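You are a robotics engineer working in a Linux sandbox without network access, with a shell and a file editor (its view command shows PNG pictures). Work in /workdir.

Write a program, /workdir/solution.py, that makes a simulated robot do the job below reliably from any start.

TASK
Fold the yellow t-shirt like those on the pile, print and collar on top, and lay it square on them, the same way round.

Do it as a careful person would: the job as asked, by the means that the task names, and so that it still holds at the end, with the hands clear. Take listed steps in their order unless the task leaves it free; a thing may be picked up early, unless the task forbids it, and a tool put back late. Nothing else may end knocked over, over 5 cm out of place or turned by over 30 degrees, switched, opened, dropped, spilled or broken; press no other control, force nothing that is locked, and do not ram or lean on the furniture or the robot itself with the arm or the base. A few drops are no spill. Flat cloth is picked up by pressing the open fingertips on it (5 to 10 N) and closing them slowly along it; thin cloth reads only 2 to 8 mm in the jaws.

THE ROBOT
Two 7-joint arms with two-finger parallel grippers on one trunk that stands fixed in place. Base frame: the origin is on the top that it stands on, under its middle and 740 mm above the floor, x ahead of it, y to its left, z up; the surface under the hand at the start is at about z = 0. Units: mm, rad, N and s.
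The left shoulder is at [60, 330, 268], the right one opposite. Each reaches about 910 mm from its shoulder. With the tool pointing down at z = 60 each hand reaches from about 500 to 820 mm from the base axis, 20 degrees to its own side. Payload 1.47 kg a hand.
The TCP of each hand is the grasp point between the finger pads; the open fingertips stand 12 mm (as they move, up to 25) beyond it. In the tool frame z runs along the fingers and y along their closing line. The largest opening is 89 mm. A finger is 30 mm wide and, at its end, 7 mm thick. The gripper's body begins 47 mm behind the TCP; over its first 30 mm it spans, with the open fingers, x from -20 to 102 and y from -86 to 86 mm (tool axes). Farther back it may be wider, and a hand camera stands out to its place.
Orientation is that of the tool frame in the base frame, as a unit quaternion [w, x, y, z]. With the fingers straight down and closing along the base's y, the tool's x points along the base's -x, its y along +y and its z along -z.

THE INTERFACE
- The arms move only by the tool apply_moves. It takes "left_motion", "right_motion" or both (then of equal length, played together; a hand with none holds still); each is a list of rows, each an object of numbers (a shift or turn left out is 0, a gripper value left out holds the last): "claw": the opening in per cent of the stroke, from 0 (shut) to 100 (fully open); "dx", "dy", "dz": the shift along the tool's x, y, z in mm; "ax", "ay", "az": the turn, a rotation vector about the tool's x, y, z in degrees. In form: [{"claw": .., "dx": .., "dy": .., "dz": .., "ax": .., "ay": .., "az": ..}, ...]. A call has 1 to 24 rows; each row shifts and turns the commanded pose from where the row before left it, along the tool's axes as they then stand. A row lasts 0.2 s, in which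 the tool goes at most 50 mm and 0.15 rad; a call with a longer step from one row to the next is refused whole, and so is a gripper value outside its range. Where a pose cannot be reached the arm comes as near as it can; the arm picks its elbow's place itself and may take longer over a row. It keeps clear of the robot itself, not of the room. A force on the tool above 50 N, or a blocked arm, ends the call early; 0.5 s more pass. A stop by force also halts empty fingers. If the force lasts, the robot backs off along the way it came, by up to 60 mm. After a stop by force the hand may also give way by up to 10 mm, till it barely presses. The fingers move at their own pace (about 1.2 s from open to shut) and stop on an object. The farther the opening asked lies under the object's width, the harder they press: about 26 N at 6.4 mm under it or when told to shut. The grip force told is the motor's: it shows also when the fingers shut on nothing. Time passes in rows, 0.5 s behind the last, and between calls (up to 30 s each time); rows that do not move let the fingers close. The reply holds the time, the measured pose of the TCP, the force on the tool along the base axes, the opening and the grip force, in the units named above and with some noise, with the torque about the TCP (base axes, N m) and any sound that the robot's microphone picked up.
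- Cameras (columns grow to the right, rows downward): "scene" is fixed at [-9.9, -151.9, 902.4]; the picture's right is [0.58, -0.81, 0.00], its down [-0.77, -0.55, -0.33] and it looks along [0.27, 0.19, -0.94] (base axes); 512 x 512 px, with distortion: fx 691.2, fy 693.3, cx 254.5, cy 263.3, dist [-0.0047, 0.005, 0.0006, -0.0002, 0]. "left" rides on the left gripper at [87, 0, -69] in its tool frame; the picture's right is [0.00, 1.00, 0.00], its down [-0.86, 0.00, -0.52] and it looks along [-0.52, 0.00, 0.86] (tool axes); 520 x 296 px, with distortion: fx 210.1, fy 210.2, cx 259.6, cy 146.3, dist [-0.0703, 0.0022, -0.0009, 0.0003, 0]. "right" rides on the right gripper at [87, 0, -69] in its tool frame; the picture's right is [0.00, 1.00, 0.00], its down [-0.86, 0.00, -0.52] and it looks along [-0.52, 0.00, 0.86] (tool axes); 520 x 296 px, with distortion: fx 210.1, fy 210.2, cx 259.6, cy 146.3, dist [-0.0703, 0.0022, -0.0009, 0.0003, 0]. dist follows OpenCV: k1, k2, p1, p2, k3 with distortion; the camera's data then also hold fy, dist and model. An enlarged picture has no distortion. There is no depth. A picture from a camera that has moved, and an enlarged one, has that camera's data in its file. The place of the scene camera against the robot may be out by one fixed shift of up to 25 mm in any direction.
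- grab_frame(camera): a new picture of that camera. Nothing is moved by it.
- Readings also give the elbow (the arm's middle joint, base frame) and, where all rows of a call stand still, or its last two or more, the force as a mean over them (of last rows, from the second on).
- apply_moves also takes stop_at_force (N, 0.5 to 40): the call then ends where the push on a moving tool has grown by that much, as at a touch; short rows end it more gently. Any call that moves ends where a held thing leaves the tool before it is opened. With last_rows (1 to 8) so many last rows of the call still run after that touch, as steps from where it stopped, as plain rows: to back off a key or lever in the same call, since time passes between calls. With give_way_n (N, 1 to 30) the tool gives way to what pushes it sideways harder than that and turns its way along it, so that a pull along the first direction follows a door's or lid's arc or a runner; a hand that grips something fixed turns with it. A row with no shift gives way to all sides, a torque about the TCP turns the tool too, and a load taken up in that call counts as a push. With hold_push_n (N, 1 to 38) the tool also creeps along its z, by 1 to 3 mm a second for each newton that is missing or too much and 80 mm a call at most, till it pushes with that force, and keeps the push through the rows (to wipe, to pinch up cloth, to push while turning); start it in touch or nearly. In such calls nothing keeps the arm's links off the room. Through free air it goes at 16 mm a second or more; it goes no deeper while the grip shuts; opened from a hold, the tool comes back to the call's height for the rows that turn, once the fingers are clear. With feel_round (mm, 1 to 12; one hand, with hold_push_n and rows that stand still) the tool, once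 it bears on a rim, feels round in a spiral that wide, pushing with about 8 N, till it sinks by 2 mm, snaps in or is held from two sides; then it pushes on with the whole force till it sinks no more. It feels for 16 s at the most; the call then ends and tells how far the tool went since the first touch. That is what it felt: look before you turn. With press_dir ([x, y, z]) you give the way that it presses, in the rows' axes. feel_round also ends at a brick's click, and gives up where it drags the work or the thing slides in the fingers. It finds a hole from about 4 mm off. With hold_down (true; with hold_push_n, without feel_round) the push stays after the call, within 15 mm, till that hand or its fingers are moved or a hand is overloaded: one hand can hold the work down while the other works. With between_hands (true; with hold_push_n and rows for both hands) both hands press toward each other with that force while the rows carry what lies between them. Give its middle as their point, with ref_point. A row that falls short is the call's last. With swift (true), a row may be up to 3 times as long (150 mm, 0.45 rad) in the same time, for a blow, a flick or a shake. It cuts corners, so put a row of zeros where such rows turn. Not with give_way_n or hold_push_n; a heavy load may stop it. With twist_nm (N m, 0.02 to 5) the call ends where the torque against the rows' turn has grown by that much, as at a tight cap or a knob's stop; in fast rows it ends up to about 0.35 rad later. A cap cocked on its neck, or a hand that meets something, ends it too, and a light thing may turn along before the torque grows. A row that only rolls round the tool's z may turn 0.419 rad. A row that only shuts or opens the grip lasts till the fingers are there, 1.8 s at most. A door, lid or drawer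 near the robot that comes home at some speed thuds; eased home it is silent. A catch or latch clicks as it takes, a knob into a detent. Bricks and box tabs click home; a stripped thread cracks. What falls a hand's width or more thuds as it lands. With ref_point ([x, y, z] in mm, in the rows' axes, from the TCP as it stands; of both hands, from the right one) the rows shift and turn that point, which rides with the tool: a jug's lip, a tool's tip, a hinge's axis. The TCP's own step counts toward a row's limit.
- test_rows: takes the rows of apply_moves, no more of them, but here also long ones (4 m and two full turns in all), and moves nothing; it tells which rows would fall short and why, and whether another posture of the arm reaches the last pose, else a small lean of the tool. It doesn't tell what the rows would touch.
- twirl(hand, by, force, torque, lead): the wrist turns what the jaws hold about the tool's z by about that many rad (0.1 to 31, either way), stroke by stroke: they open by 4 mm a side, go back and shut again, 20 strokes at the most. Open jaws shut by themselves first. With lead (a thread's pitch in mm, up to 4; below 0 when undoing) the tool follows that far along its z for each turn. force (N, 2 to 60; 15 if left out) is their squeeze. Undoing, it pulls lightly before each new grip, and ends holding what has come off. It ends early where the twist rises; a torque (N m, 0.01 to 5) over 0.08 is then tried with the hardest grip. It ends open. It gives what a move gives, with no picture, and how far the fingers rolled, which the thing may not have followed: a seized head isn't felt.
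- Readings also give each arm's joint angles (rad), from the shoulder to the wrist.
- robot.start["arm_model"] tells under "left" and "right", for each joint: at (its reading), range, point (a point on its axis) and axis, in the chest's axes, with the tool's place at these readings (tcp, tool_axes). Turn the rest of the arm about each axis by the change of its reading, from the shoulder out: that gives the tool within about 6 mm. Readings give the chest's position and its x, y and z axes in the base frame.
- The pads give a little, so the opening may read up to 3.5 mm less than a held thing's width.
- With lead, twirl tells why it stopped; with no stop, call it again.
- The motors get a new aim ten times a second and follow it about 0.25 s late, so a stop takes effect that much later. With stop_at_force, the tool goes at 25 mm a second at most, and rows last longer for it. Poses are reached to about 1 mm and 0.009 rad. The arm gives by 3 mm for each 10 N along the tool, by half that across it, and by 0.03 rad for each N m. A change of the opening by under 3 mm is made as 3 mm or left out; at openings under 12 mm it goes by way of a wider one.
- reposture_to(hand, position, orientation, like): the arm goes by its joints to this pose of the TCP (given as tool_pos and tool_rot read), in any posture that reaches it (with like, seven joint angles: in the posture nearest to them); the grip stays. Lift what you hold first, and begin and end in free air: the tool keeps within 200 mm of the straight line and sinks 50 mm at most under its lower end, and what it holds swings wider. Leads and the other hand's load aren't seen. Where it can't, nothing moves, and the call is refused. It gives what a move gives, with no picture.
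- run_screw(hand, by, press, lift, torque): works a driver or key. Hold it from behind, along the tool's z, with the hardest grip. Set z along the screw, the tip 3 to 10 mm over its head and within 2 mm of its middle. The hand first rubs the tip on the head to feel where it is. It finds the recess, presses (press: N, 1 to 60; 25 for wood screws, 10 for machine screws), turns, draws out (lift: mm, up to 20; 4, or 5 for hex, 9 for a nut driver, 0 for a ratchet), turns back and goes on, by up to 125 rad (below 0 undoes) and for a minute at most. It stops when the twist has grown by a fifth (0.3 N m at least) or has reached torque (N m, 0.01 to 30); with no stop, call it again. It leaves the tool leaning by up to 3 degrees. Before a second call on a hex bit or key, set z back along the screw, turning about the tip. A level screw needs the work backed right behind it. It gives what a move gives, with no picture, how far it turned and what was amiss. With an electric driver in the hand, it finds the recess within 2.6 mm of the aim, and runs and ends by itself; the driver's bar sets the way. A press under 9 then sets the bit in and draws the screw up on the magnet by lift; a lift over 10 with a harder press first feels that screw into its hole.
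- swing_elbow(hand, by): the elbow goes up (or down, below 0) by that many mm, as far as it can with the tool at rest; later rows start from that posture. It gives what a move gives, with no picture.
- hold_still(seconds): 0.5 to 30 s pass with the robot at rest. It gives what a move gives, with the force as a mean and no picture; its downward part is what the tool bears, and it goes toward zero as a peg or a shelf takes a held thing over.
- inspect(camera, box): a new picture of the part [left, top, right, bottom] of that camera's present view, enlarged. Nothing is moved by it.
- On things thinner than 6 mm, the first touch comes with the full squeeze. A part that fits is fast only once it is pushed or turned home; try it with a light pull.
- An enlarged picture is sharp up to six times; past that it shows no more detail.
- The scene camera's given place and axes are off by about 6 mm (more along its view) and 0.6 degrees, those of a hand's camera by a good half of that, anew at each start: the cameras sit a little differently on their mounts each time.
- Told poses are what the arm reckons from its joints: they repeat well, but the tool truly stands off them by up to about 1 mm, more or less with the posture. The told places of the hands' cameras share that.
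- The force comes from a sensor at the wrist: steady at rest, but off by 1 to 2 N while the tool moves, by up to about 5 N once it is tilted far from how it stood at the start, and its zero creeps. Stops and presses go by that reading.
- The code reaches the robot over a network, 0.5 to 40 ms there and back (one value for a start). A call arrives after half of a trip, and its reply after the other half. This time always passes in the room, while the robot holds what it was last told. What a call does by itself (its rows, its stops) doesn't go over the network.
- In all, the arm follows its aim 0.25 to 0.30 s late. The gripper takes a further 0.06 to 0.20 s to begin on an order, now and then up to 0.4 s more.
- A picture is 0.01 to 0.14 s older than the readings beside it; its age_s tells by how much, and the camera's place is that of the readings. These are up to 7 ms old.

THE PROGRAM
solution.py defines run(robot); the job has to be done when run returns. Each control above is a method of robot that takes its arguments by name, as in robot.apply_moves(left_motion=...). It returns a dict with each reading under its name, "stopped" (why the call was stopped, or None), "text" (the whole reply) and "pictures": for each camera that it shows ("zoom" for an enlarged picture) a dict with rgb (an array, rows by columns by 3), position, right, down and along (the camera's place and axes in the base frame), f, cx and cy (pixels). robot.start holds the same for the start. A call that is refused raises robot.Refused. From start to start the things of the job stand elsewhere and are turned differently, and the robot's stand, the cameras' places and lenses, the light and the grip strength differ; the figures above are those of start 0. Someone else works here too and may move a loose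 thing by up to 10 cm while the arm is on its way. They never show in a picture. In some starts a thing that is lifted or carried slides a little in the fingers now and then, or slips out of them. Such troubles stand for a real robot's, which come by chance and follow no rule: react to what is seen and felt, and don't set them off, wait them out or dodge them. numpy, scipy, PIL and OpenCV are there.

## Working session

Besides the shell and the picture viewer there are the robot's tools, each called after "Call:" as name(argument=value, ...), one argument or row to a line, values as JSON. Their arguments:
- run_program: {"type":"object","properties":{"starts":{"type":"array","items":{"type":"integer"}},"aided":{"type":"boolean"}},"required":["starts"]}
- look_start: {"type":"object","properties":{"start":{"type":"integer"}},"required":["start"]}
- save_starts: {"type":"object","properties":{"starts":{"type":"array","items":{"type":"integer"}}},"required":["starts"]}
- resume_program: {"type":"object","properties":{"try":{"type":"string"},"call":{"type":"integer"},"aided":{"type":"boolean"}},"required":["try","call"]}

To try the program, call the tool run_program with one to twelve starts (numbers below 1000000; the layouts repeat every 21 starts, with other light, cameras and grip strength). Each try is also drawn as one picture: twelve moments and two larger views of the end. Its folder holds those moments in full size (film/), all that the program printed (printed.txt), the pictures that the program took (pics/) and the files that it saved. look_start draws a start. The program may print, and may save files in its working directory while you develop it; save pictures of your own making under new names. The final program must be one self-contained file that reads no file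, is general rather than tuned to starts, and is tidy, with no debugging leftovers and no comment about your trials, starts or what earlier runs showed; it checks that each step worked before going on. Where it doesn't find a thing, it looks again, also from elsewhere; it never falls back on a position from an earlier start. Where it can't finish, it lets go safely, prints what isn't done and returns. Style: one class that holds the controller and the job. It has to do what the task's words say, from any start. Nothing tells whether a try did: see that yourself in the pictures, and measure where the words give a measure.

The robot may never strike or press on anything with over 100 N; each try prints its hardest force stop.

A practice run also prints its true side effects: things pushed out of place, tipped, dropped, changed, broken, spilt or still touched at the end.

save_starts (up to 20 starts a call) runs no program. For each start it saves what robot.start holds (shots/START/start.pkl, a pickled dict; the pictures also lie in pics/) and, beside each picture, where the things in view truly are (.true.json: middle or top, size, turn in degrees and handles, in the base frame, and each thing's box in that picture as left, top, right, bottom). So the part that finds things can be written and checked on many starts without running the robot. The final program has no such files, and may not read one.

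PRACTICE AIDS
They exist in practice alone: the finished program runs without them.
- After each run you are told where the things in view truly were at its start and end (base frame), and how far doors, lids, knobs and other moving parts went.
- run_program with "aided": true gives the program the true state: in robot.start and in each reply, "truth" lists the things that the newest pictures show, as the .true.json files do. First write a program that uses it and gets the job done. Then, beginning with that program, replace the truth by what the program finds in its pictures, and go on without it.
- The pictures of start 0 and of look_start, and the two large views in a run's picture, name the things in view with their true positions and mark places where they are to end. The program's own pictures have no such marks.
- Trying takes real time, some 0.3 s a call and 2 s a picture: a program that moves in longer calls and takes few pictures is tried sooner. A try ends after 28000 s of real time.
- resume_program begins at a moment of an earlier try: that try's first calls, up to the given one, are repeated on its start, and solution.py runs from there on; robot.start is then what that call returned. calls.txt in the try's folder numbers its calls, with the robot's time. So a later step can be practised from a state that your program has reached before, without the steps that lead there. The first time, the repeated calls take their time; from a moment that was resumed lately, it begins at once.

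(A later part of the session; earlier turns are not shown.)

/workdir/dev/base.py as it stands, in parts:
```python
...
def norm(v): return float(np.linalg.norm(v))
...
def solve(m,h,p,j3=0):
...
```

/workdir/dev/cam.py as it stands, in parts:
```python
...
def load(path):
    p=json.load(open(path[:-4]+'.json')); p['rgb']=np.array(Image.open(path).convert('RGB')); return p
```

View /workdir/tmp/a.png

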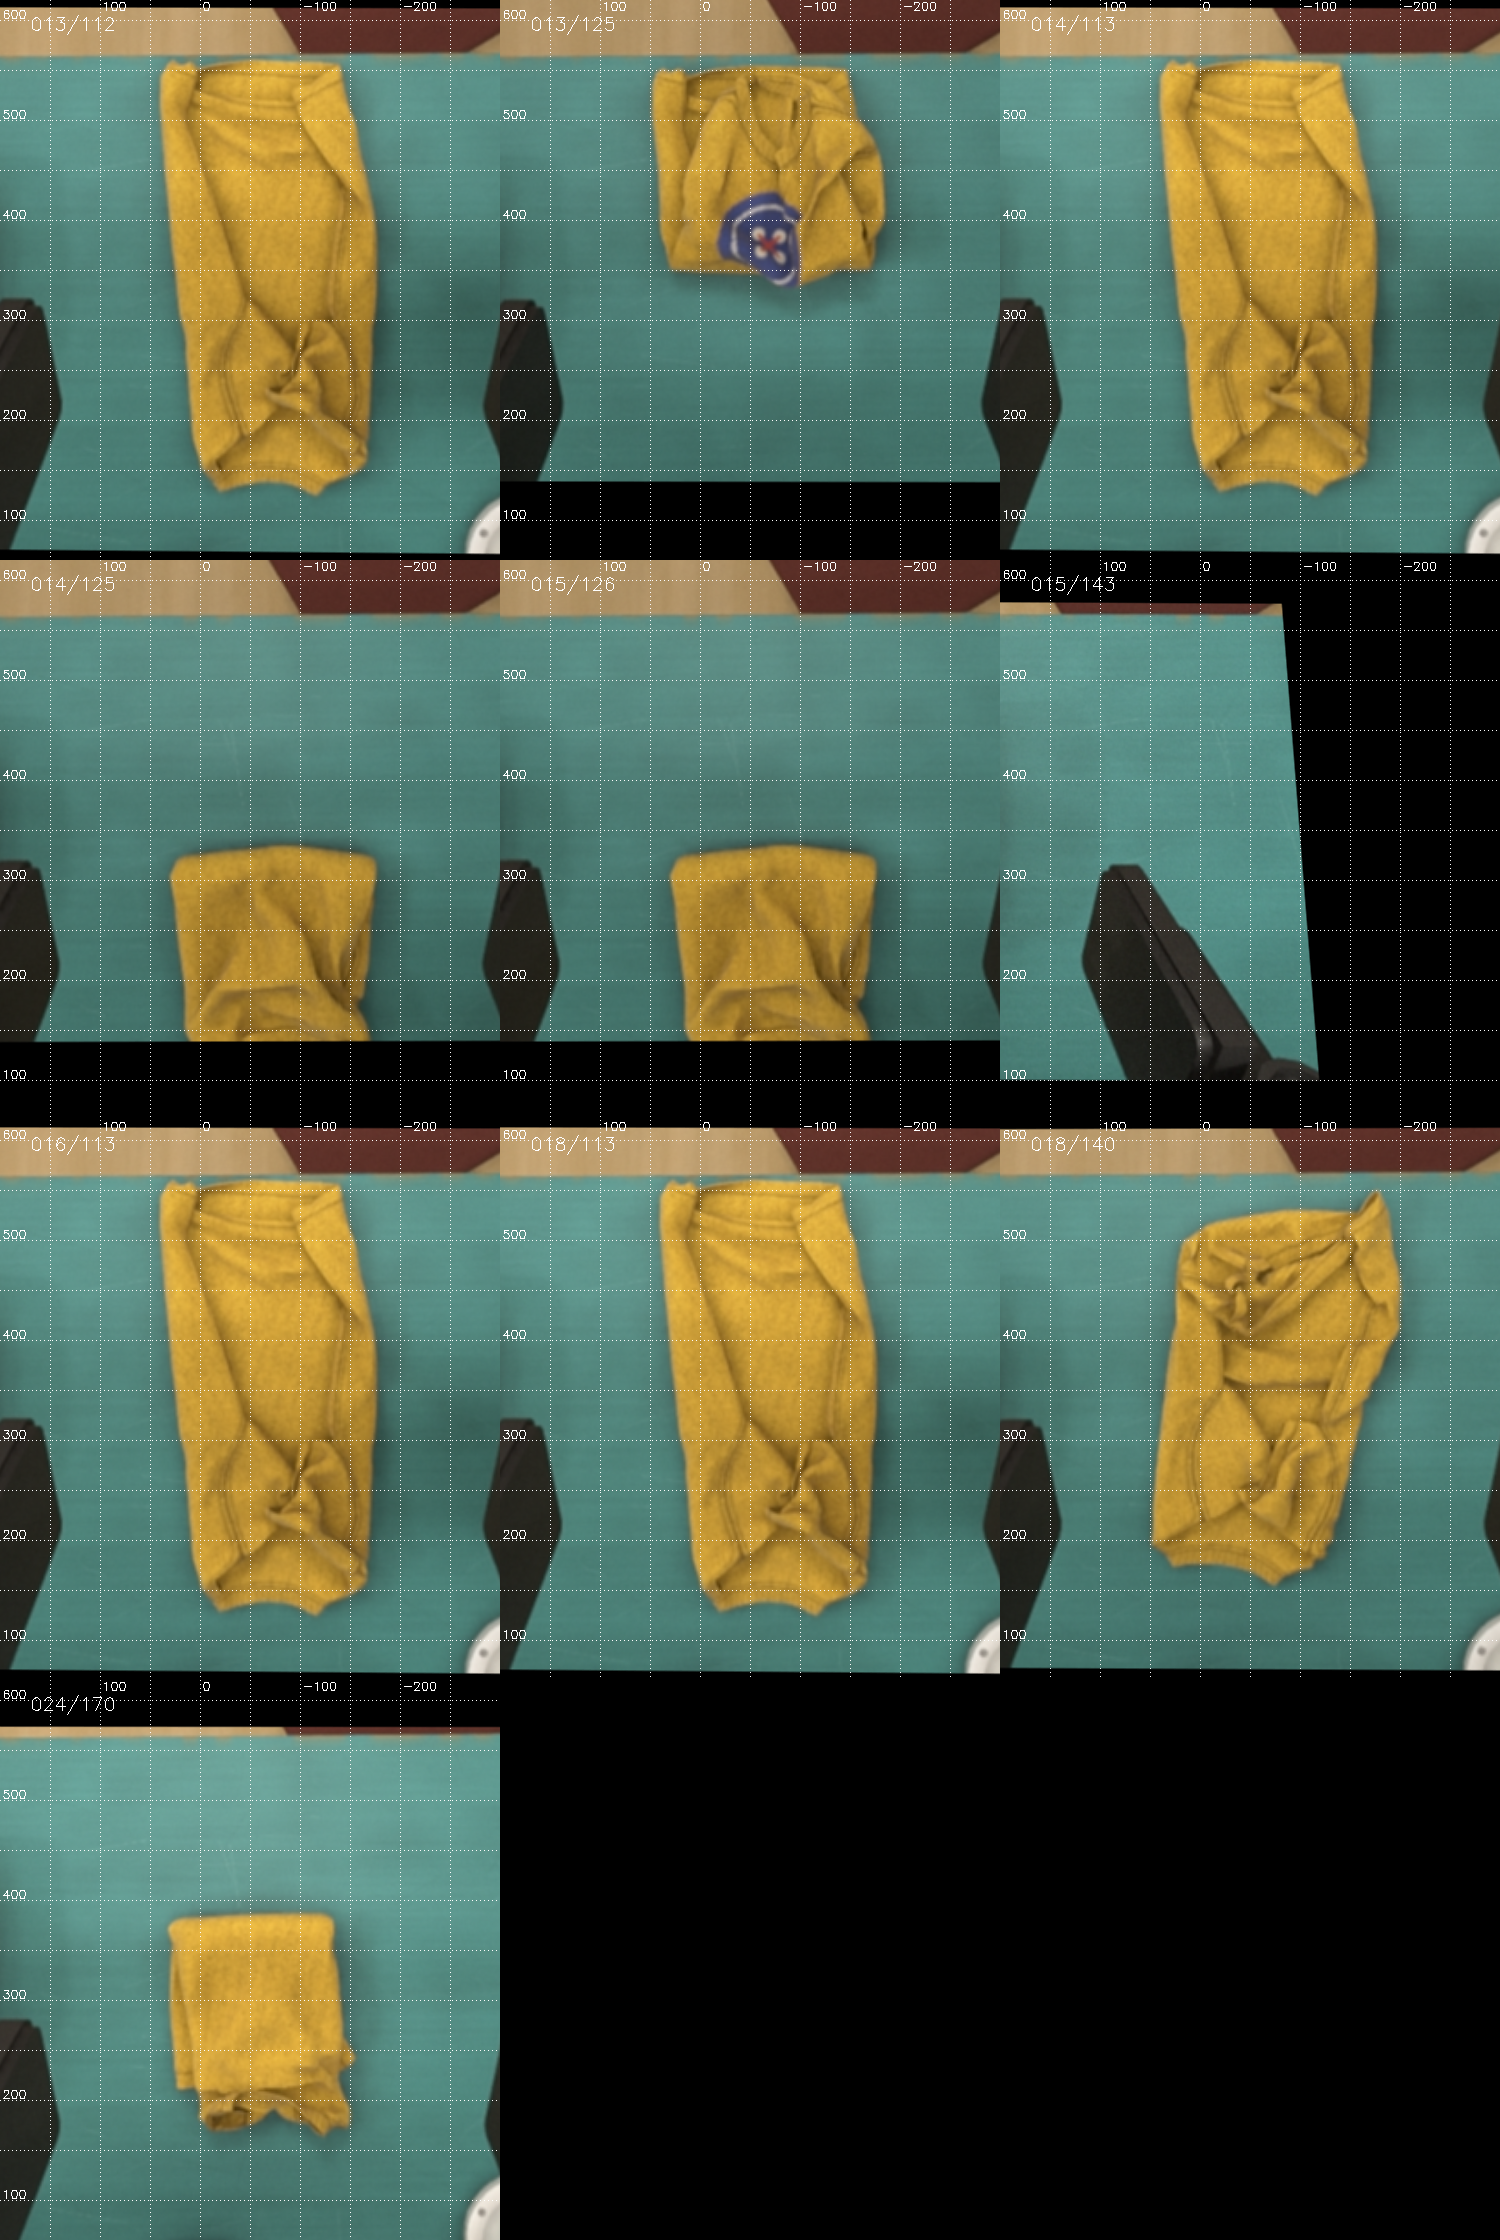

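```bash
mkdir -p /workdir/src; cd /workdir; cat > src/1_head.py <<'E'
"""Spreads a crumpled t-shirt, folds it with two hands and lays it on the pile.

Lengths are in mm and angles in degrees, but for joint angles (rad). A pose is
[x, y, z, yaw, pitch, roll] of the shut fingertips; at zero angles the fingers
point down and the hand's camera is on the far side.
"""
from collections import namedtuple
from itertools import product

import cv2
import numpy as np
from scipy import ndimage
from scipy.spatial.transform import Rotation

HANDS = ("left", "right")
SIDE = {"left": 1, "right": -1}
OTHER = {"left": "right", "right": "left"}

# The arms. The left one counts joints 1, 3, 5 and 7 the other way round.
SHOULDER = {hand: np.array([60.0, 330.0 * SIDE[hand], 268.0]) for hand in HANDS}
SENSE = {"left": np.array([-1, 1, -1, 1, -1, 1, -1]), "right": np.ones(7)}
LINKS = np.array([[0, 0, 0], [0, 0, 0], [52.5, 0, 293], [-77.5, 0, 342.5],
                  [0, 0, 0], [-76, 0, 0], [0, 0, 247]])
FLANGE = np.diag([-1.0, -1.0, 1.0])
JOINT_LOW = np.array([-2.5, -1.7, -2.5, 0.9, -2.0, 0.35, -2.8])
JOINT_HIGH = np.array([2.5, 1.8, 2.5, 2.9, 2.0, 2.5, 2.8])
FINGER = 25.0

# Balls that cover an arm: link, centre in that link's axes, radius.
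BALLS = np.array([
    [2, 0, 0, 0, 78], [2, 0, 0, 110, 60], [2, 10, 0, 205, 58], [3, 0, 0, 0, 62],
    [3, -60, 0, 85, 55], [3, -77, 0, 170, 48], [3, -77, 0, 255, 50], [5, 0, 0, 0, 55],
    [6, 0, 0, 0, 50], [6, 0, 0, 65, 46], [6, 0, 20, 130, 42], [6, 0, -20, 130, 42],
    [6, 0, 42, 188, 24], [6, 0, -42, 188, 24], [6, -50, 0, 140, 24], [6, -85, 0, 175, 26]])
RADII = BALLS[:, 4].astype(np.float32)
WRIST = 7

# Upright things on the table (x, y, radius, height) and how far the arms may swing.
COLUMNS = np.array([[60, 330, 64, 200], [60, -330, 64, 200], [0, 0, 50, 900]])
REAR_LIMIT, FRONT_LIMIT, SIDE_ROOM = -125.0, 665.0, 250.0

# The tool orientations among which a path is chosen.
YAWS = np.arange(-180, 181, 15.0)
PITCHES = np.arange(-60, 61, 12.0)
ROLLS = np.arange(-36, 37, 12.0)
SWIVELS = np.array([-0.8, -0.4, 0.0, 0.4, 0.8])

# The grid on which pictures are laid flat.
CELL = 2.0
ORIGIN = np.array([0.0, -960.0])
GRID = (360, 1060)

# A point of a route: the fingertips' place, the heading of the closing line and
# the horizontal direction of the fingers, each with its weight. A firm closing
# line (1 or more) is also kept level.
Way = namedtuple("Way", "tip jaws firm lean bias", defaults=(0.0, 0.0, (0.0, 0.0), 1.0))
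Plan = namedtuple("Plan", "cost strain paths postures")
Pile = namedtuple("Pile", "centre collar length width top")


class Mishap(Exception):
    """A step did not work out."""


def unit(angle):
    return np.array([np.cos(np.radians(angle)), np.sin(np.radians(angle))])


def heading(vector):
    vector = np.asarray(vector)
    return np.degrees(np.arctan2(vector[..., 1], vector[..., 0]))


def wrap(angle, span=360.0):
    return (angle + span / 2) % span - span / 2


def length(vector):
    return np.sqrt(np.sum(np.square(vector), axis=-1))


def direction(vector):
    return vector / (length(vector)[..., None] + 1e-9)


def across(vector):
    return np.array([-vector[1], vector[0]])


def above(point, z):
    return np.array([point[0], point[1], z], float)


def excess(amount):
    return np.square(np.maximum(amount, 0))


def spin(axis, angle):
    """Rotation matrices about one coordinate axis; angle in rad."""
    first, second = (axis + 1) % 3, (axis + 2) % 3
    matrix = np.zeros(np.shape(angle) + (3, 3))
    matrix[..., axis, axis] = 1
    matrix[..., first, first] = matrix[..., second, second] = np.cos(angle)
    matrix[..., second, first] = np.sin(angle)
    matrix[..., first, second] = -matrix[..., second, first]
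    return matrix


def tool_frame(pose):
    """The TCP and the tool's axes of a pose."""
    yaw, pitch, roll = np.moveaxis(np.radians(pose[..., 3:]), -1, 0)
    axes = spin(2, yaw) @ spin(1, pitch) @ spin(0, roll + np.pi)
    return pose[..., :3] - FINGER * axes[..., 2], axes


E
cat > src/3_plan.py <<'E'
    # ------------------------------------------------------------------ kinematics

    @staticmethod
    def chain(hand, joints):
        """The place and the axes of each link, and the TCP."""
        axes, place = np.eye(3), SHOULDER[hand] + np.zeros(joints.shape[:-1] + (3,))
        places, turns = [], []
        for index, link in enumerate(LINKS):
            axes = axes @ spin(2 - index % 2, joints[..., index])
            places.append(place)
            turns.append(axes)
            place = place + axes @ link
        return places, turns, place

    def balls(self, hand, joints):
        places, turns, _ = self.chain(hand, joints)
        return np.stack([places[link] + turns[link] @ np.array(centre, float)
                         for link, *centre, _ in BALLS], axis=-2).astype(np.float32)

    @staticmethod
    def upright_posture(hand, pose):
        """Joint angles with the elbow straight up, and how far the wrist falls short."""
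        tcp, axes = tool_frame(pose)
        along = axes[..., 2]
        hub = tcp - LINKS[6, 2] * along - SHOULDER[hand]
        upper, fore = length(LINKS[2]), length(LINKS[3])
        upper_kink, fore_kink = np.arctan2(LINKS[2:4, 0], LINKS[2:4, 2])
        forearm, wrist = hub * [1, 1, 0], hub
        for _ in range(5):
            before = wrist
            wrist = hub + LINKS[5, 0] * direction(forearm - along * np.sum(forearm * along, -1)[..., None])
            span = length(wrist)
            swing = np.arctan2(wrist[..., 1], wrist[..., 0])
            bend = np.arccos(np.clip((span ** 2 - upper ** 2 - fore ** 2) / (2 * upper * fore), -1, 1))
            rise = np.arccos(np.clip((upper ** 2 + span ** 2 - fore ** 2) / (2 * upper * span), -1, 1))
            shoulder = np.arctan2(length(wrist[..., :2]), wrist[..., 2]) - rise - upper_kink
            elbow = bend + upper_kink - fore_kink
            frame = spin(2, swing) @ spin(1, shoulder + elbow)
            forearm = frame[..., 2]
        rest = np.swapaxes(frame, -1, -2) @ axes @ FLANGE
        twist = swing - np.radians(pose[..., 3])
        twist = twist + wrap(np.arctan2(rest[..., 2, 1], -rest[..., 2, 0]) - twist, 2 * np.pi)
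        joints = np.stack([swing, shoulder, 0 * swing, elbow, np.arctan2(rest[..., 1, 2], rest[..., 0, 2]),
                           np.arccos(np.clip(rest[..., 2, 2], -1, 1)), twist], axis=-1)
        return joints, np.maximum(span - upper - fore, 0) + length(wrist - before)

    def track(self, hand, joints, pose, steps=2, free=np.ones(7)):
        """The joint angles at which the arm's controller arrives, and the way left."""
        tcp, axes = tool_frame(pose)
        for _ in range(steps):
            places, turns, now = self.chain(hand, joints)
            miss = axes @ FLANGE @ np.swapaxes(turns[6], -1, -2)
            miss = (miss - np.swapaxes(miss, -1, -2))[..., [2, 0, 1], [1, 2, 0]] / 2
            miss = np.concatenate([(tcp - now) / 300, miss], axis=-1)
            pins = np.stack([turn[..., 2 - index % 2] for index, turn in enumerate(turns)], axis=-2)
            levers = np.cross(pins, now[..., None, :] - np.stack(places, axis=-2)) / 300
            rates = np.concatenate([levers, pins], axis=-1) * free[:, None]
            square = np.swapaxes(rates, -1, -2) @ rates + 1e-4 * np.eye(6)
            joints = joints + np.clip(rates @ np.linalg.solve(square, miss[..., None]), -0.3, 0.3)[..., 0]
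        return joints, length(tcp - self.chain(hand, joints)[2])

    def swivelled(self, hand, pose):
        """The postures for one pose, with the elbow swung out by each of SWIVELS."""
        joints = np.tile(self.upright_posture(hand, pose)[0], (len(SWIVELS), 1))
        for share in np.linspace(0.25, 1, 4):
            joints[:, 2] = share * SWIVELS
            joints, _ = self.track(hand, joints, pose, free=1.0 * (np.arange(7) != 2))
        return joints

    # -------------------------------------------------------------------- planning

    def strain(self, joints, balls, short, pile):
        """Zero well inside all limits, about one at a joint's end or at a touch."""
        x, y, z = np.moveaxis(balls, -1, 0)
        gaps = [x - REAR_LIMIT, FRONT_LIMIT - x, z + 8,
                y - self.ends[0] + SIDE_ROOM, self.ends[1] + SIDE_ROOM - y]
        for *place, radius, height in COLUMNS:
            aside = np.maximum(np.hypot(x - place[0], y - place[1]) - radius, 0)
            gaps.append(np.hypot(aside, np.maximum(z - height, 0)))
            gaps[-1][..., :2] = 1e3
        if pile is not None:
            outside = np.maximum(abs(self.on_pile(pile, balls[..., :2])) - [pile.length / 2, pile.width / 2], 0)
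            gaps.append(np.hypot(length(outside), np.maximum(z - pile.top, 0)) + 8)
        room = excess(1 - (np.min(gaps, axis=0) - RADII) / 25).max(-1)
        own = self.clash(balls[..., WRIST:, :], RADII[WRIST:], balls[..., :2, :], RADII[:2] - 20)
        ends = excess(np.maximum(JOINT_LOW - joints, joints - JOINT_HIGH) / 0.25).sum(-1)
        return room + own + ends + excess(short / 6)

    @staticmethod
    def clash(balls, radii, others, other_radii):
        squares = (np.sum(balls ** 2, -1)[..., None] + np.sum(others ** 2, -1)[..., None, :]
                   - 2 * balls @ np.swapaxes(others, -1, -2))
        gaps = np.sqrt(np.maximum(squares, 0)) - radii[:, None] - other_radii
        return excess(1 - gaps.min(axis=(-1, -2)) / 30)

    def options(self, hand, route, pile):
        """All orientations at each point of a route, with their costs and the arm's balls."""
        poses, costs = [], []
        for way in route:
            outward = heading(way.tip - SHOULDER[hand])
            yaws = outward + wrap(way.jaws - outward, 15) + YAWS
            angles = np.stack(np.meshgrid(yaws, PITCHES, ROLLS, indexing="ij"), axis=-1)
            pose = np.concatenate([np.broadcast_to(way.tip, angles.shape), angles], axis=-1)
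            cost = 12 * way.firm * np.cos(np.radians(angles[..., 0] - way.jaws)) ** 2
            cost += 3 * way.bias * length(tool_frame(pose)[1][..., :2, 2] - way.lean) ** 2
            if way.firm >= 1:
                cost += 1e3 * (angles[..., 2] != 0) + 3 * excess((abs(angles[..., 1]) - 24) / 12)
            poses.append(pose)
            costs.append(cost)
        poses = np.array(poses)
        joints, short = self.upright_posture(hand, poses)
        balls = self.balls(hand, joints)
        return poses, np.array(costs) + 10 * self.strain(joints, balls, short, pile), balls

    @staticmethod
    def cheapest(poses, costs):
        """The cheapest sequence of orientations: its cost and its indices."""
        def turning(step, axis):
            before, after = (np.moveaxis(poses[k, ..., 3 + axis], axis, 0)[:, 0, 0] for k in (step - 1, step))
            way = length(poses[step, 0, 0, 0, :3] - poses[step - 1, 0, 0, 0, :3])
            return (after[:, None] - before) ** 2 * (0.02, 0.05, 0.05)[axis] / (way + 30)

        totals = [costs[0]]
        for step in range(1, len(poses)):
            total = totals[-1]
            for axis in range(3):
                total = (np.moveaxis(total, axis, -1)[..., None, :] + turning(step, axis)).min(-1)
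                total = np.moveaxis(total, -1, axis)
            totals.append(total + costs[step])
        picks = [np.unravel_index(totals[-1].argmin(), totals[-1].shape)]
        for step in range(len(poses) - 1, 0, -1):
            total = totals[step - 1] + sum(np.ix_(*[turning(step, axis)[picks[0][axis]] for axis in range(3)]))
            picks.insert(0, np.unravel_index(total.argmin(), total.shape))
        return totals[-1].min(), (np.arange(len(poses)), *np.transpose(picks))

    @staticmethod
    def subdivide(paths, pace):
        """Cuts paths of equal length into steps that one row can make."""
        poses = np.array(list(paths.values()))
        parts = [poses[:, :1]]
        for start, end in zip(np.moveaxis(poses[:, :-1], 1, 0), np.moveaxis(poses[:, 1:], 1, 0)):
            change = end - start
            turn = np.hypot(abs(change[:, 3]) + abs(change[:, 5]) * 0.9, change[:, 4]).max()
            turn = max(turn, np.hypot(change[:, 3], abs(change[:, 4]) + abs(change[:, 5])).max())
            count = int(max(length(change[:, :3]).max() / pace, turn / 8.0, 0.01) + 0.999)
            parts.append(start[:, None] + change[:, None] * np.arange(1, count + 1)[:, None] / count)
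        return dict(zip(paths, np.concatenate(parts, axis=1)))

    def plan(self, routes, pile=None, limit=np.inf):
        """Chooses orientations and elbows for routes whose first point is a hover."""
        hands = list(routes)
        options = {hand: self.options(hand, routes[hand], pile) for hand in hands}
        taken = {hand: self.balls(hand, self.upright_posture(hand, self.rest_pose(hand))[0])[None]
                 for hand in HANDS}
        paths, cost = {}, {}
        for hand in hands * (3 * len(hands) - 2):
            poses, costs, balls = options[hand]
            others = np.broadcast_to(taken[OTHER[hand]], (len(poses), len(BALLS), 3))
            costs = costs.copy()
            if OTHER[hand] in paths or len(hands) == 1:
                for here, mine, other in zip(costs, balls, others):
                    near = here < here.min() + 15
                    here[~near] += 100
                    here[near] += 10 * self.clash(mine[near], RADII, other, RADII)
            cost[hand], picks = self.cheapest(poses, costs)
            paths[hand], taken[hand] = poses[picks], balls[picks]
        if sum(cost.values()) > limit:
            return Plan(sum(cost.values()), np.inf, paths, None)
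        strain, postures = self.rehearse(paths, taken, pile)
        return Plan(sum(cost.values()) + 10 * strain, strain, paths, postures)

    def rehearse(self, paths, taken, pile):
        """Plays the paths from each start of the elbows and picks the least strained."""
        strains, starts = {}, {}
        balls = {hand: taken[hand][None, :1] for hand in HANDS}
        for hand, poses in self.subdivide(paths, 60).items():
            starts[hand] = self.swivelled(hand, poses[0])
            states = [(starts[hand], None)]
            for pose in poses:
                states.append(self.track(hand, states[-1][0], pose))
            joints, short = (np.stack(part, axis=1) for part in zip(*states[1:]))
            balls[hand] = self.balls(hand, joints)
            strains[hand] = self.strain(joints, balls[hand], short, pile).max(1) + 0.02 * SWIVELS ** 2
        total = self.clash(balls["left"][:, None], RADII, balls["right"][None], RADII).max(-1)
        total = total + np.add.outer(*[strains.get(hand, np.zeros(1)) for hand in HANDS])
        picks = dict(zip(HANDS, np.unravel_index(total.argmin(), total.shape)))
        return total.min(), {hand: starts[hand][picks[hand]] for hand in paths}

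    @staticmethod
    def rest_pose(hand):
        return np.array([400.0, 440.0 * SIDE[hand], 260.0, 0.0, 0.0, 0.0])

    @staticmethod
    def on_pile(pile, points):
        """Points in the pile's axes: toward its collar and to the left of that."""
        return (points - pile.centre) @ np.array([unit(pile.collar), unit(pile.collar + 90)]).T

E
cat > /tmp/t.py <<'E'
import time
src=open('/workdir/src/1_head.py').read()+"class J:\n    ends=(-700,800)\n"+open('/workdir/src/3_plan.py').read()
exec(src)
np.set_printoptions(precision=2,suppress=True,linewidth=170)
j=J()
import pickle
s=pickle.load(open('/workdir/shots/3/start.pkl','rb'))
for h in HANDS:
    pl,tu,t=j.chain(h,np.array(s[h+'_joint angles'])*SENSE[h]); print(t,s[h+'_tool_pos'],pl[3],s[h+'_elbow'],(tu[6]@FLANGE).ravel())
    p=np.array([350,100,200,40,-24,12.]); q,sh=j.upright_posture(h,p); print(q,sh,j.chain(h,q)[2],tool_frame(p)[0],abs(j.chain(h,q)[1][6]@FLANGE-tool_frame(p)[1]).max())
    print(j.swivelled(h,p))
def pair(c,z,head,w,jaws,firm=0,lean=(0,0)):
    d=unit(head)*w/2
    return [Way(above(c+d,z),jaws,firm,lean),Way(above(c-d,z),jaws,firm,lean)]
def routes(ws): return dict(zip(HANDS,zip(*ws)))
A=lambda *a:np.array(a,float)
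for xc,hem in ((360,-260),(360,-210),(275,-200)):
  for head in (180,0):
    ws=[pair(A(190,-90),70,90,330,0),pair(A(190,-90),0,90,280,0,1),pair(A(260,-90),160,90,280,0),pair(A(350,-60),330,90,280,0),pair(A(xc,0),440,(90+head)/2,280,0)]
    ws+=[pair(A(xc,hem+425-d),z,head,280,90) for d,z in ((60,440),(0,420),(100,320),(210,230),(340,90),(405,18))]
    t=time.time(); p=j.plan(routes(ws)); print(xc,hem,head,p.cost,p.strain,time.time()-t); print(np.hstack([p.paths[h] for h in HANDS]).astype(int)); print(p.postures)
E
python3 /tmp/t.py
```

```text
[413.59 207.6  306.48] [413.9, 207.5, 307.2] [ 71.11 460.38 535.36] [71.1, 460.1, 534.9] [-1. -0. -0. -0.  1.  0.  0.  0. -1.]
[-0.94 -0.14 -0.    2.22  0.41  1.33 -1.83] 0.12981502797189248 [345.7   89.62 222.33] [345.72  89.62 222.34] 2.220446049250313e-16
[[-0.09 -0.21 -0.8   2.23  0.28  1.28 -1.71]
 [-0.52 -0.15 -0.4   2.23  0.35  1.31 -1.78]
 [-0.94 -0.14  0.    2.22  0.41  1.33 -1.83]
 [-1.36 -0.15  0.4   2.22  0.45  1.36 -1.88]
 [-1.79 -0.2   0.8   2.21  0.52  1.4  -1.94]]
[382.24 -85.32 332.27] [382.1, -85.1, 332.1] [  48.12 -351.28  564.67] [48.0, -351.1, 565.2] [-1.  0.  0.  0.  1.  0. -0.  0. -1.]
[ 0.95 -0.12  0.    2.37  0.23  0.45  0.03] 0.8702005229948536 [345.98  89.38 222.28] [345.72  89.62 222.34] 2.220446049250313e-16
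[[ 1.76 -0.18 -0.8   2.37 -0.04  0.44  0.23]
 [ 1.36 -0.13 -0.4   2.37  0.12  0.44  0.11]
 [ 0.96 -0.12  0.    2.37  0.23  0.45  0.03]
 [ 0.55 -0.13  0.4   2.36  0.34  0.47 -0.05]
 [ 0.15 -0.17  0.8   2.35  0.47  0.49 -0.15]]
360 -260 180 4.977890855092679 0.0588222313173204 0.7584097385406494
[[ 190   75   70  -90    0    0  190 -255   70   75   24   12]
 [ 190   50    0  -90    0    0  190 -230    0   75   24    0]
 [ 260   50  160  -90    0    0  260 -230  160   75   12   12]
 [ 350   80  330  -90    0    0  350 -200  330   75    0    0]
 [ 261   98  440  -90    0    0  458  -98  440   75    0    0]
 [ 220  105  440  -90    0    0  500  104  440   75  -12  -12]
 [ 220  165  420  -90   12    0  500  164  420   75  -24    0]
 [ 220   65  320  -90    0    0  500   64  320   75    0    0]
 [ 220  -44  230  -90    0    0  500  -45  230   75    0    0]
 [ 220 -174   90  -90    0    0  500 -175   90   75    0    0]
 [ 220 -239   18  -90    0    0  500 -240   18   75    0    0]]
{'left': array([-1.1 , -0.4 ,  0.  ,  2.86, -0.  ,  0.69,  0.47]), 'right': array([ 1.02, -0.49, -0.4 ,  2.88, -0.25,  1.21, -0.41])}
360 -260 0 4.749484581613988 0.05175443229609325 0.7276685237884521
[[ 190   75   70  -90    0    0  190 -255   70   75   24   12]
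 [ 190   50    0  -90    0    0  190 -230    0   75   24    0]
 [ 260   50  160  -90    0    0  260 -230  160   75   12   12]
 [ 350   80  330  -90    0    0  350 -200  330   75    0    0]
 [ 458   98  440  -90    0    0  261  -98  440   75    0    0]
 [ 500  105  440  -90    0    0  220  105  440   75    0    0]
 [ 500  165  420  -90    0    0  220  165  420   75  -12    0]
 [ 500   65  320  -90    0    0  220   65  320   75    0    0]
 [ 500  -45  230  -90    0    0  220  -45  230   75    0    0]
 [ 500 -175   90  -90    0    0  220 -175   90   75   12    0]
 [ 500 -240   18  -90    0   12  220 -240   18   75   24    0]]
{'left': array([-0.74, -0.43, -0.4 ,  2.85, -0.25,  0.7 ,  0.66]), 'right': array([ 1.4 , -0.62, -0.8 ,  2.86, -0.46,  1.29, -0.21])}
360 -210 180 5.404472327837331 0.0588222313173204 0.7162654399871826
[[ 190   75   70  -90    0    0  190 -255   70   75   24   12]
 [ 190   50    0  -90    0    0  190 -230    0   75   24    0]
 [ 260   50  160  -90    0    0  260 -230  160   75   12   12]
 [ 350   80  330  -90    0    0  350 -200  330   75    0    0]
 [ 261   98  440  -90    0    0  458  -98  440   75    0    0]
 [ 220  155  440  -90    0    0  500  154  440   75  -24    0]
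 [ 220  215  420  -89   12    0  500  214  420   75  -24  -12]
 [ 220  115  320  -90    0    0  500  114  320   75  -12    0]
 [ 220    5  230  -90    0    0  500    4  230   75    0    0]
 [ 220 -124   90  -90    0    0  500 -125   90   75    0    0]
 [ 220 -189   18  -89    0    0  500 -190   18   75    0    0]]
{'left': array([-1.1 , -0.4 ,  0.  ,  2.86, -0.  ,  0.69,  0.47]), 'right': array([ 1.02, -0.49, -0.4 ,  2.88, -0.25,  1.21, -0.41])}
360 -210 0 4.942160383688356 0.06544571605854824 0.7050602436065674
[[ 190   75   70  -90    0    0  190 -255   70   75   24   12]
 [ 190   50    0  -90    0    0  190 -230    0   75   24    0]
 [ 260   50  160  -90    0    0  260 -230  160   75   12   12]
 [ 350   80  330  -90    0    0  350 -200  330   75    0    0]
 [ 458   98  440  -90    0    0  261  -98  440   75    0    0]
 [ 500  155  440  -90    0    0  220  155  440   60  -12    0]
 [ 500  215  420  -90    0    0  220  215  420   75  -12    0]
 [ 500  115  320  -90    0    0  220  115  320   75    0    0]
 [ 500    5  230  -90    0    0  220    5  230   75    0    0]
 [ 500 -125   90  -90    0    0  220 -125   90   75    0    0]
 [ 500 -190   18  -90    0    0  220 -190   18   75   12   12]]
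{'left': array([-0.74, -0.43, -0.4 ,  2.85, -0.25,  0.7 ,  0.66]), 'right': array([ 1.4 , -0.62, -0.8 ,  2.86, -0.46,  1.29, -0.21])}
275 -200 180 5.945335001600506 0.11620857841823971 0.7091994285583496
[[ 190   75   70  -90    0    0  190 -255   70   75   24   12]
 [ 190   50    0  -90    0    0  190 -230    0   75   24    0]
 [ 260   50  160  -90    0    0  260 -230  160   75   12   12]
 [ 350   80  330  -75    0    0  350 -200  330   75    0    0]
 [ 176   98  440  -59    0    0  373  -98  440   75    0    0]
 [ 135  165  440  -60    0    0  415  164  440   75  -12  -12]
 [ 135  225  420  -59   12    0  415  224  420   75  -24    0]
 [ 135  125  320  -60    0    0  415  124  320   75    0    0]
 [ 135   15  230  -60    0    0  415   14  230   75    0    0]
 [ 135 -114   90  -60    0  -12  415 -115   90   75    0    0]
 [ 135 -179   18  -60    0  -12  415 -180   18   75    0    0]]
{'left': array([-1.46, -0.43,  0.4 ,  2.85,  0.25,  0.7 ,  0.29]), 'right': array([ 1.4 , -0.62, -0.8 ,  2.86, -0.46,  1.29, -0.21])}
275 -200 0 4.954885915914639 0.04639867014119248 0.7141363620758057
[[ 190   75   70  -90    0    0  190 -255   70   75   24   12]
 [ 190   50    0  -90    0    0  190 -230    0   75   24    0]
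 [ 260   50  160  -90    0    0  260 -230  160   75   12   12]
 [ 350   80  330  -90    0    0  350 -200  330   75    0    0]
 [ 373   98  440  -90    0    0  176  -98  440   75    0    0]
 [ 415  165  440  -90    0    0  135  165  440   60    0   12]
 [ 415  225  420  -90    0    0  135  225  420   60  -12   12]
 [ 415  125  320  -90    0    0  135  125  320   60    0   12]
 [ 415   15  230  -90    0    0  135   15  230   60    0    0]
 [ 415 -115   90  -90    0    0  135 -115   90   60   12    0]
 [ 415 -180   18  -90    0    0  135 -180   18   60   24    0]]
{'left': array([-1.1 , -0.4 ,  0.  ,  2.86, -0.  ,  0.69,  0.47]), 'right': array([ 1.4 , -0.62, -0.8 ,  2.86, -0.46,  1.29, -0.21])}
```

```bash
cd /workdir; cat > /tmp/t.py <<'E'
import time
src=open('/workdir/src/1_head.py').read()+"class J:\n    ends=(-700,800)\n"+open('/workdir/src/3_plan.py').read()
exec(src)
np.set_printoptions(precision=2,suppress=True,linewidth=170)
j=J()
def pair(c,z,head,w,firm=0,lean=(0,0),bias=1):
    d=unit(head)*w/2
    return [Way(above(c+d,z),head+90,firm,lean,bias),Way(above(c-d,z),head+90,firm,lean,bias)]
def routes(ws): return dict(zip(HANDS,zip(*ws)))
A=lambda *a:np.array(a,float)
def zl(pile):
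    s=np.sign(pile.centre[1]); u=unit(pile.collar); z=pile.top
    h1=wrap(pile.collar+90-90,180)+90
    sg=np.sign(np.sin(np.radians(h1-pile.collar)))
    h0=wrap(s*90-sg*90-90)+90
    c=A(350,s*140); st=pile.centre+u*25
    ws=[pair(c,110,h0,230,.3),pair(c,0,h0,158,1),pair(c-A(0,s*30),150,h0,158,.1),pair(c-A(0,s*60),330,h0,158,.1),pair((c+st)/2,z+430,(h0+h1)/2,158,.1)]
    ws+=[pair(pile.centre+u*a,z+b,h1,158,.1) for a,b in((25,420),(-60,300),(-140,200),(-30,170))]
    ws+=[pair(pile.centre+u*a,z+b,h1,158,.3,-u*.4) for a,b in((50,80),(85,30))]
    return j.plan(routes(ws),pile)
L={0:(265,-425,-96),3:(318,348,111),4:(351,310,89),5:(326,253,120),7:(326,321,91),11:(364,349,76),12:(287,-416,-79),14:(296,491,98),15:(290,512,81),16:(268,455,80),17:(277,402,97),18:(328,388,73),19:(274,281,82),191:(290,340,82),2:(221,534,91),21:(360,450,90),22:(360,520,90),1:(267,-300,-104),8:(330,-300,-62),6:(386,325,61)}
for k,(x,y,a) in L.items():
    p=zl(Pile(A(x,y),a+90,229,189,62)); print(k,(x,y,a),round(p.cost,1),round(p.strain,2),p.paths['left'][[1,5,7,-1],3:].astype(int).tolist(),p.paths['right'][[1,5,7,-1],3:].astype(int).tolist())
E
python3 /tmp/t.py
```

```text
0 (265, -425, -96) 11.9 0.34 [[0, 0, 0], [-80, -36, 12], [-126, -36, -24], [-95, -12, 0]] [[0, 12, 0], [-80, 0, 0], [-96, 12, 0], [-96, 0, -24]]
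3 (318, 348, 111) 185.3 17.67 [[0, 0, 0], [-68, 0, -12], [-69, 0, 0], [-69, -24, -12]] [[0, 12, 0], [-54, 12, 24], [-69, 12, 24], [-68, 0, 12]]
4 (351, 310, 89) 93.6 8.67 [[0, 0, 0], [-76, 0, 0], [-91, 0, 0], [-91, -24, 0]] [[0, 12, 0], [-91, 24, 0], [-91, 12, 12], [-76, 0, 12]]
5 (326, 253, 120) 21.2 0.6 [[0, 0, 0], [-60, 0, -12], [-59, 0, 0], [-60, 36, 24]] [[0, 24, 0], [-44, 12, 12], [-59, 12, 12], [-59, 24, 0]]
7 (326, 321, 91) 183.4 17.65 [[0, 0, 0], [-89, 0, -12], [-89, 0, 0], [-89, -24, 0]] [[0, 12, 0], [-89, 24, 0], [-88, 12, 12], [-74, 0, 12]]
11 (364, 349, 76) 133.8 12.71 [[0, 0, 0], [-89, 0, 0], [-104, 0, 0], [-104, -12, 12]] [[0, 12, 0], [-74, 24, 24], [-104, 12, 0], [-89, 0, 0]]
12 (287, -416, -79) 10.8 0.36 [[0, 0, 0], [-64, -36, 0], [-64, 0, -36], [-78, -12, -24]] [[0, 12, 0], [-79, 0, 0], [-79, 0, 0], [-79, 0, -24]]
14 (296, 491, 98) 127.1 11.67 [[0, 0, 0], [-82, 0, 0], [-82, 0, 0], [-82, 0, 0]] [[0, 12, 0], [-67, 36, 36], [-82, 36, 24], [-82, 12, 0]]
15 (290, 512, 81) 125.2 11.18 [[0, 0, 0], [81, 0, 0], [81, 0, 0], [81, 0, -12]] [[0, 12, 0], [96, -48, -24], [81, -36, -12], [81, -24, 12]]
16 (268, 455, 80) 187.7 17.66 [[0, 0, 0], [80, 0, 0], [79, 0, 0], [80, 12, -24]] [[0, 12, 0], [110, -36, -24], [80, -24, 0], [80, -12, 24]]
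17 (277, 402, 97) 158.9 15.06 [[0, 0, 0], [-68, 0, 0], [-83, 0, 0], [-83, -24, 0]] [[0, 12, 0], [-68, 24, 24], [-83, 24, 12], [-68, 12, 0]]
18 (328, 388, 73) 185.0 17.65 [[0, 0, 0], [-92, 0, 0], [-107, 0, 0], [-92, -12, 12]] [[0, 12, 0], [-92, 36, 0], [-92, 12, 12], [-92, 24, 0]]
19 (274, 281, 82) 203.6 19.01 [[30, -24, 0], [-82, 0, -12], [-98, 0, 0], [-98, -36, 0]] [[0, 0, 0], [-83, 12, 12], [-98, 12, 0], [-83, 0, 0]]
191 (290, 340, 82) 220.0 21.22 [[0, 0, 0], [-83, 0, -12], [-98, 0, 0], [-98, -24, 0]] [[0, 12, 0], [-83, 24, 12], [-98, 12, 0], [-83, 12, 0]]
2 (221, 534, 91) 177.9 16.14 [[0, 0, 0], [91, 0, 0], [91, 0, 0], [91, 0, -12]] [[0, 12, 0], [-59, 48, 24], [-74, 36, 24], [-89, 36, -36]]
21 (360, 450, 90) 185.7 17.69 [[0, 0, 0], [-90, 0, 0], [-90, 0, 0], [-90, -12, 12]] [[0, 12, 0], [-75, 36, 24], [-90, 36, 12], [-75, 12, 12]]
22 (360, 520, 90) 187.3 17.31 [[0, 0, 0], [-90, 0, 0], [-89, 0, 0], [-90, 0, 12]] [[0, 12, 0], [-60, 48, 36], [-90, 48, 24], [-75, 24, 12]]
1 (267, -300, -104) 13.0 0.28 [[15, 12, 0], [-89, -24, 0], [-104, -12, 0], [-104, 0, -12]] [[0, 24, 0], [-88, 12, -12], [-88, 48, -24], [-104, 12, -24]]
8 (330, -300, -62) 6.3 0.13 [[0, 0, 0], [-47, -24, 0], [-47, 0, -12], [-61, 0, -24]] [[0, 12, 0], [-62, 0, 0], [-61, 24, 0], [-61, 12, -24]]
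6 (386, 325, 61) 40.2 3.09 [[0, 0, 0], [-104, 0, 0], [-118, 0, 0], [-119, 0, 12]] [[-14, 24, 0], [-89, 24, 12], [-104, 12, 0], [-104, 12, -12]]
```

```bash
cd /workdir; cat > dev/why.py <<'E'
import numpy as np
def why(j,plan,pile,G):
    RADII=G['RADII']; out=[]
    dense=j.subdivide(plan.paths,60); B={}
    for h,poses in dense.items():
        q=plan.postures[h]; Q=[];S=[]
        for p in poses: q,s=j.track(h,q,p); Q.append(q); S.append(s)
        Q=np.array(Q); S=np.array(S); b=B[h]=j.balls(h,Q); st=j.strain(Q,b,S,pile); k=st.argmax()
        out.append(f"{h} strain {st[k]:.2f} at {poses[k].astype(int)} q {Q[k].round(2)} short {S[k]:.0f} rear {(b[k,:,0]-RADII).min():.0f} front {(b[k,:,0]+RADII).max():.0f} q0 {Q[0].round(2)}")
    if len(B)==2:
        g=np.linalg.norm(B['left'][:,:,None]-B['right'][:,None],axis=-1)-RADII[:,None]-RADII; k=np.unravel_index(g.argmin(),g.shape); out.append(f"gap {g.min():.0f} {list(map(int,k))} {dense['left'][k[0]].astype(int)} {dense['right'][k[0]].astype(int)}")
    return '\n   '.join(out)
E
sed -i 's/^for k,(x,y,a) in L.items():/import sys; sys.path.insert(0,"\/workdir\/dev"); from why import why\nfor k,(x,y,a) in list(L.items())[:8]:/' /tmp/t.py; echo '    print("  ",why(j,p,Pile(A(x,y),a+90,229,189,62),globals()))' >> /tmp/t.py; python3 /tmp/t.py; grep -h "433\|434" runs/009_start4/printed.txt | head -3; grep -h -B3 -A3 "blocked" runs/009_start4/calls.txt | head; python3 - <<'E'
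import glob
print(open('/workdir/runs/009_start4/printed.txt').read()[-1500:])
E
```

```text
0 (265, -425, -96) 11.9 0.34 [[0, 0, 0], [-80, -36, 12], [-126, -36, -24], [-95, -12, 0]] [[0, 12, 0], [-80, 0, 0], [-96, 12, 0], [-96, 0, -24]]
   left strain 0.00 at [ 276 -346  452  -84  -33    9] q [-1.16  0.42 -0.18  1.03  0.15  1.11  0.11] short 0 rear -18 front 325 q0 [-1.21  0.21 -0.    2.06 -0.    0.87 -1.21]
   right strain 0.00 at [ 429 -110  150    0   12   12] q [-0.6   0.03  1.    2.18  0.28  1.07  0.27] short 0 rear -18 front 558 q0 [-0.36  0.07  0.8   2.27 -0.07  0.83  0.49]
   gap 13 [12, 8, 6] [ 269 -134  390  -18   -9    0] [ 407 -178  390  -18    7    7]
3 (318, 348, 111) 185.3 17.67 [[0, 0, 0], [-68, 0, -12], [-69, 0, 0], [-69, -24, -12]] [[0, 12, 0], [-54, 12, 24], [-69, 12, 24], [-68, 0, 12]]
   left strain 17.63 at [235 140 110   0   0   0] q [-0.05 -0.87 -0.8   2.84 -0.67  1.1  -0.29] short 0 rear -205 front 346 q0 [-0.05 -0.87 -0.8   2.84 -0.67  1.1  -0.29]
   right strain 0.00 at [425 304 247 -69  12  18] q [ 1.07  0.61 -0.01  1.2  -0.05  0.96  2.32] short 0 rear -18 front 470 q0 [ 0.86  0.59  0.    1.49 -0.    1.06  0.86]
   gap 25 [19, 15, 12] [260 335 488 -57   7  -4] [361 222 488 -42  12  24]
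4 (351, 310, 89) 93.6 8.67 [[0, 0, 0], [-76, 0, 0], [-91, 0, 0], [-91, -24, 0]] [[0, 12, 0], [-91, 24, 0], [-91, 12, 12], [-76, 0, 12]]
   left strain 8.65 at [267 390  92 -91 -24   0] q [-0.93 -2.41  1.2   2.71  1.17  2.28  0.93] short 0 rear -88 front 334 q0 [-1.2  -0.69  0.4   2.88  0.31  0.94 -1.07]
   right strain 0.02 at [429 140   0   0  12   0] q [0.79 0.79 0.07 1.47 0.13 1.02 0.77] short 0 rear -18 front 558 q0 [ 0.86  0.59  0.    1.49 -0.    1.06  0.86]
   gap 33 [12, 15, 13] [275 155 390 -17   4   0] [415 113 390 -32  16   4]
5 (326, 253, 120) 21.2 0.6 [[0, 0, 0], [-60, 0, -12], [-59, 0, 0], [-60, 36, 24]] [[0, 24, 0], [-44, 12, 12], [-59, 12, 12], [-59, 24, 0]]
   left strain 0.58 at [271 140   0   0   0   0] q [-1.29 -0.15  0.63  2.9   0.25  0.37 -0.91] short 0 rear -18 front 382 q0 [-1.2  -0.69  0.4   2.88  0.31  0.94 -1.07]
   right strain 0.01 at [429 140   0   0  24   0] q [0.75 0.96 0.06 1.19 0.25 1.31 0.68] short 0 rear -18 front 590 q0 [0.8  0.75 0.   1.22 0.15 1.33 0.75]
   gap 27 [18, 15, 12] [261 269 487 -52   6  -6] [369 161 487 -37  12  18]
7 (326, 321, 91) 183.4 17.65 [[0, 0, 0], [-89, 0, -12], [-89, 0, 0], [-89, -24, 0]] [[0, 12, 0], [-89, 24, 0], [-88, 12, 12], [-74, 0, 12]]
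   left strain 17.63 at [235 140 110   0   0   0] q [-0.05 -0.87 -0.8   2.84 -0.67  1.1  -0.29] short 0 rear -205 front 346 q0 [-0.05 -0.87 -0.8   2.84 -0.67  1.1  -0.29]
   right strain 0.00 at [337 242 209 -85   0   3] q [ 1.17  0.57 -0.05  1.25 -0.02  1.3   2.62] short 0 rear -18 front 399 q0 [ 0.86  0.59  0.    1.49 -0.    1.06  0.86]
   gap 33 [11, 15, 13] [270 131 370 -26   0  -3] [417 103 370 -26  15   3]
11 (364, 349, 76) 133.8 12.71 [[0, 0, 0], [-89, 0, 0], [-104, 0, 0], [-104, -12, 12]] [[0, 12, 0], [-74, 24, 24], [-104, 12, 0], [-89, 0, 0]]
   left strain 12.69 at [ 300  446   92 -104  -12   12] q [-1.   -2.52  1.06  2.73  1.41  2.37  1.31] short 0 rear -66 front 352 q0 [-1.2  -0.69  0.4   2.88  0.31  0.94 -1.07]
   right strain 0.01 at [262 292  92 -89   0   0] q [ 1.23  0.75  0.04  1.28 -0.03  1.11  2.83] short 0 rear -18 front 328 q0 [ 0.86  0.59  0.    1.49 -0.    1.06  0.86]
   gap 29 [14, 15, 12] [286 223 431 -32   0  -7] [406 145 431 -38  12  15]
12 (287, -416, -79) 10.8 0.36 [[0, 0, 0], [-64, -36, 0], [-64, 0, -36], [-78, -12, -24]] [[0, 12, 0], [-79, 0, 0], [-79, 0, 0], [-79, 0, -24]]
   left strain 0.00 at [ 355 -322   92  -78  -12  -24] q [-0.85  1.04 -0.31  0.89 -0.21  1.21  0.49] short 0 rear -18 front 504 q0 [-1.21  0.21 -0.    2.06 -0.    0.87 -1.21]
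   right strain 0.00 at [ 351 -484  142  -79    0  -24] q [-1.22 -0.12  0.87  2.3  -0.14  1.28  1.07] short 0 rear -18 front 510 q0 [-0.36  0.07  0.8   2.27 -0.07  0.83  0.49]
   gap 12 [13, 8, 5] [ 270 -163  422  -22  -13    0] [ 407 -220  422  -22    5    5]
14 (296, 491, 98) 127.1 11.67 [[0, 0, 0], [-82, 0, 0], [-82, 0, 0], [-82, 0, 0]] [[0, 12, 0], [-67, 36, 36], [-82, 36, 24], [-82, 12, 0]]
   left strain 11.64 at [200 557  92 -82   0   0] q [-0.67 -2.27  1.03  2.72  1.42  2.41  1.31] short 0 rear -164 front 266 q0 [-0.83 -0.65  0.    2.89 -0.    0.9  -0.83]
   right strain 0.02 at [445 432 262 -82  36  24] q [ 1.15  0.91 -0.08  0.86  0.04  0.63  2.67] short 0 rear -18 front 481 q0 [ 0.86  0.59  0.    1.49 -0.    1.06  0.86]
   gap 37 [40, 0, 11] [200 557  92 -82   0   0] [222 400  92 -82  12   0]
 TRUE H1 H2 S1 S2 [[433, 15, 280], [432, -27, 427], [400, -22, 714], [334, -20, 307]] neck [331, -78, 545] open 0.1
      ['the left upper arm leant on something, up to 433 N', 'hardest press of base, trunk or arm so far: 434 N', 'stops so far: 1', 'stopped in row 5 (left hand): the arm was blocked (upper arm on something outside); the commanded pose is now the measured one']
      ['the left upper arm leant on something, up to 18 N', 'hardest press of base, trunk or arm so far: 434 N', 'stops so far: 1']
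, -78, 545] open 0.1
[21s t=34.9]  l:[334, -19, 318, -90, 0, -90] F[0.1, 0.7, 0.2] o88.8 r:[398, -21, 722, 90, 10, 71] F[0.5, -1.2, -0.7] o2.7
[61s t=41.4]  l:[333, -20, 316, -90, 0, -90] F[-0.4, 1.0, 0.3] o2.7 r:[398, -22, 722, 90, 10, 70] F[0.4, -1.0, -0.8] o2.7
[81s t=43.6]  l:[329, 90, 450, -90, 0, -60] F[-0.4, 0.5, -0.4] o2.7 r:[330, -271, 451, 90, 0, 60] F[0.2, -0.7, 0.0] o2.7
[90s t=44.8]  l:[329, 120, 450, -90, 0, -60] F[0.2, -0.3, -0.3] o2.7 r:[330, -301, 452, 90, 0, 60] F[0.0, -0.2, -0.1] o2.7
 TRUE H1 H2 S1 S2 [[325, 90, 186], [327, -204, 168], [330, -302, 444], [328, 110, 432]] neck [293, -97, 398] open 0.16
[109s t=46.9]  l:[238, 116, 388, -90, -2, -53] F[1.7, 0.6, -1.4] o2.7 r:[240, -301, 400, 90, 1, 53] F[0.2, -0.4, -0.5] o2.7
      ['the left upper arm leant on something, up to 433 N', 'hardest press of base, trunk or arm so far: 434 N', 'stops so far: 1', 'stopped in row 5 (left hand): the arm was blocked (upper arm on something outside); the commanded pose is now the measured one']
 TRUE H1 H2 S1 S2 [[288, 83, 124], [267, -208, 107], [240, -303, 393], [240, 110, 376]] neck [209, -97, 332] open 0.19
[163s t=53.3]  l:[450, 300, 351, -30, 0, 0] F[-0.1, 0.4, 0.1] o44.1 r:[440, -89, 481, 0, 25, 0] F[0.1, 0.0, 0.1] o88.8
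      ['the left upper arm leant on something, up to 18 N', 'hardest press of base, trunk or arm so far: 434 N', 'stops so far: 1']
 TRUE H1 H2 S1 S2 [[250, -246, 9], [160, -449, 2], [139, -157, 17], [212, -152, 4]] neck [134, -317, 11] open 0.29
```

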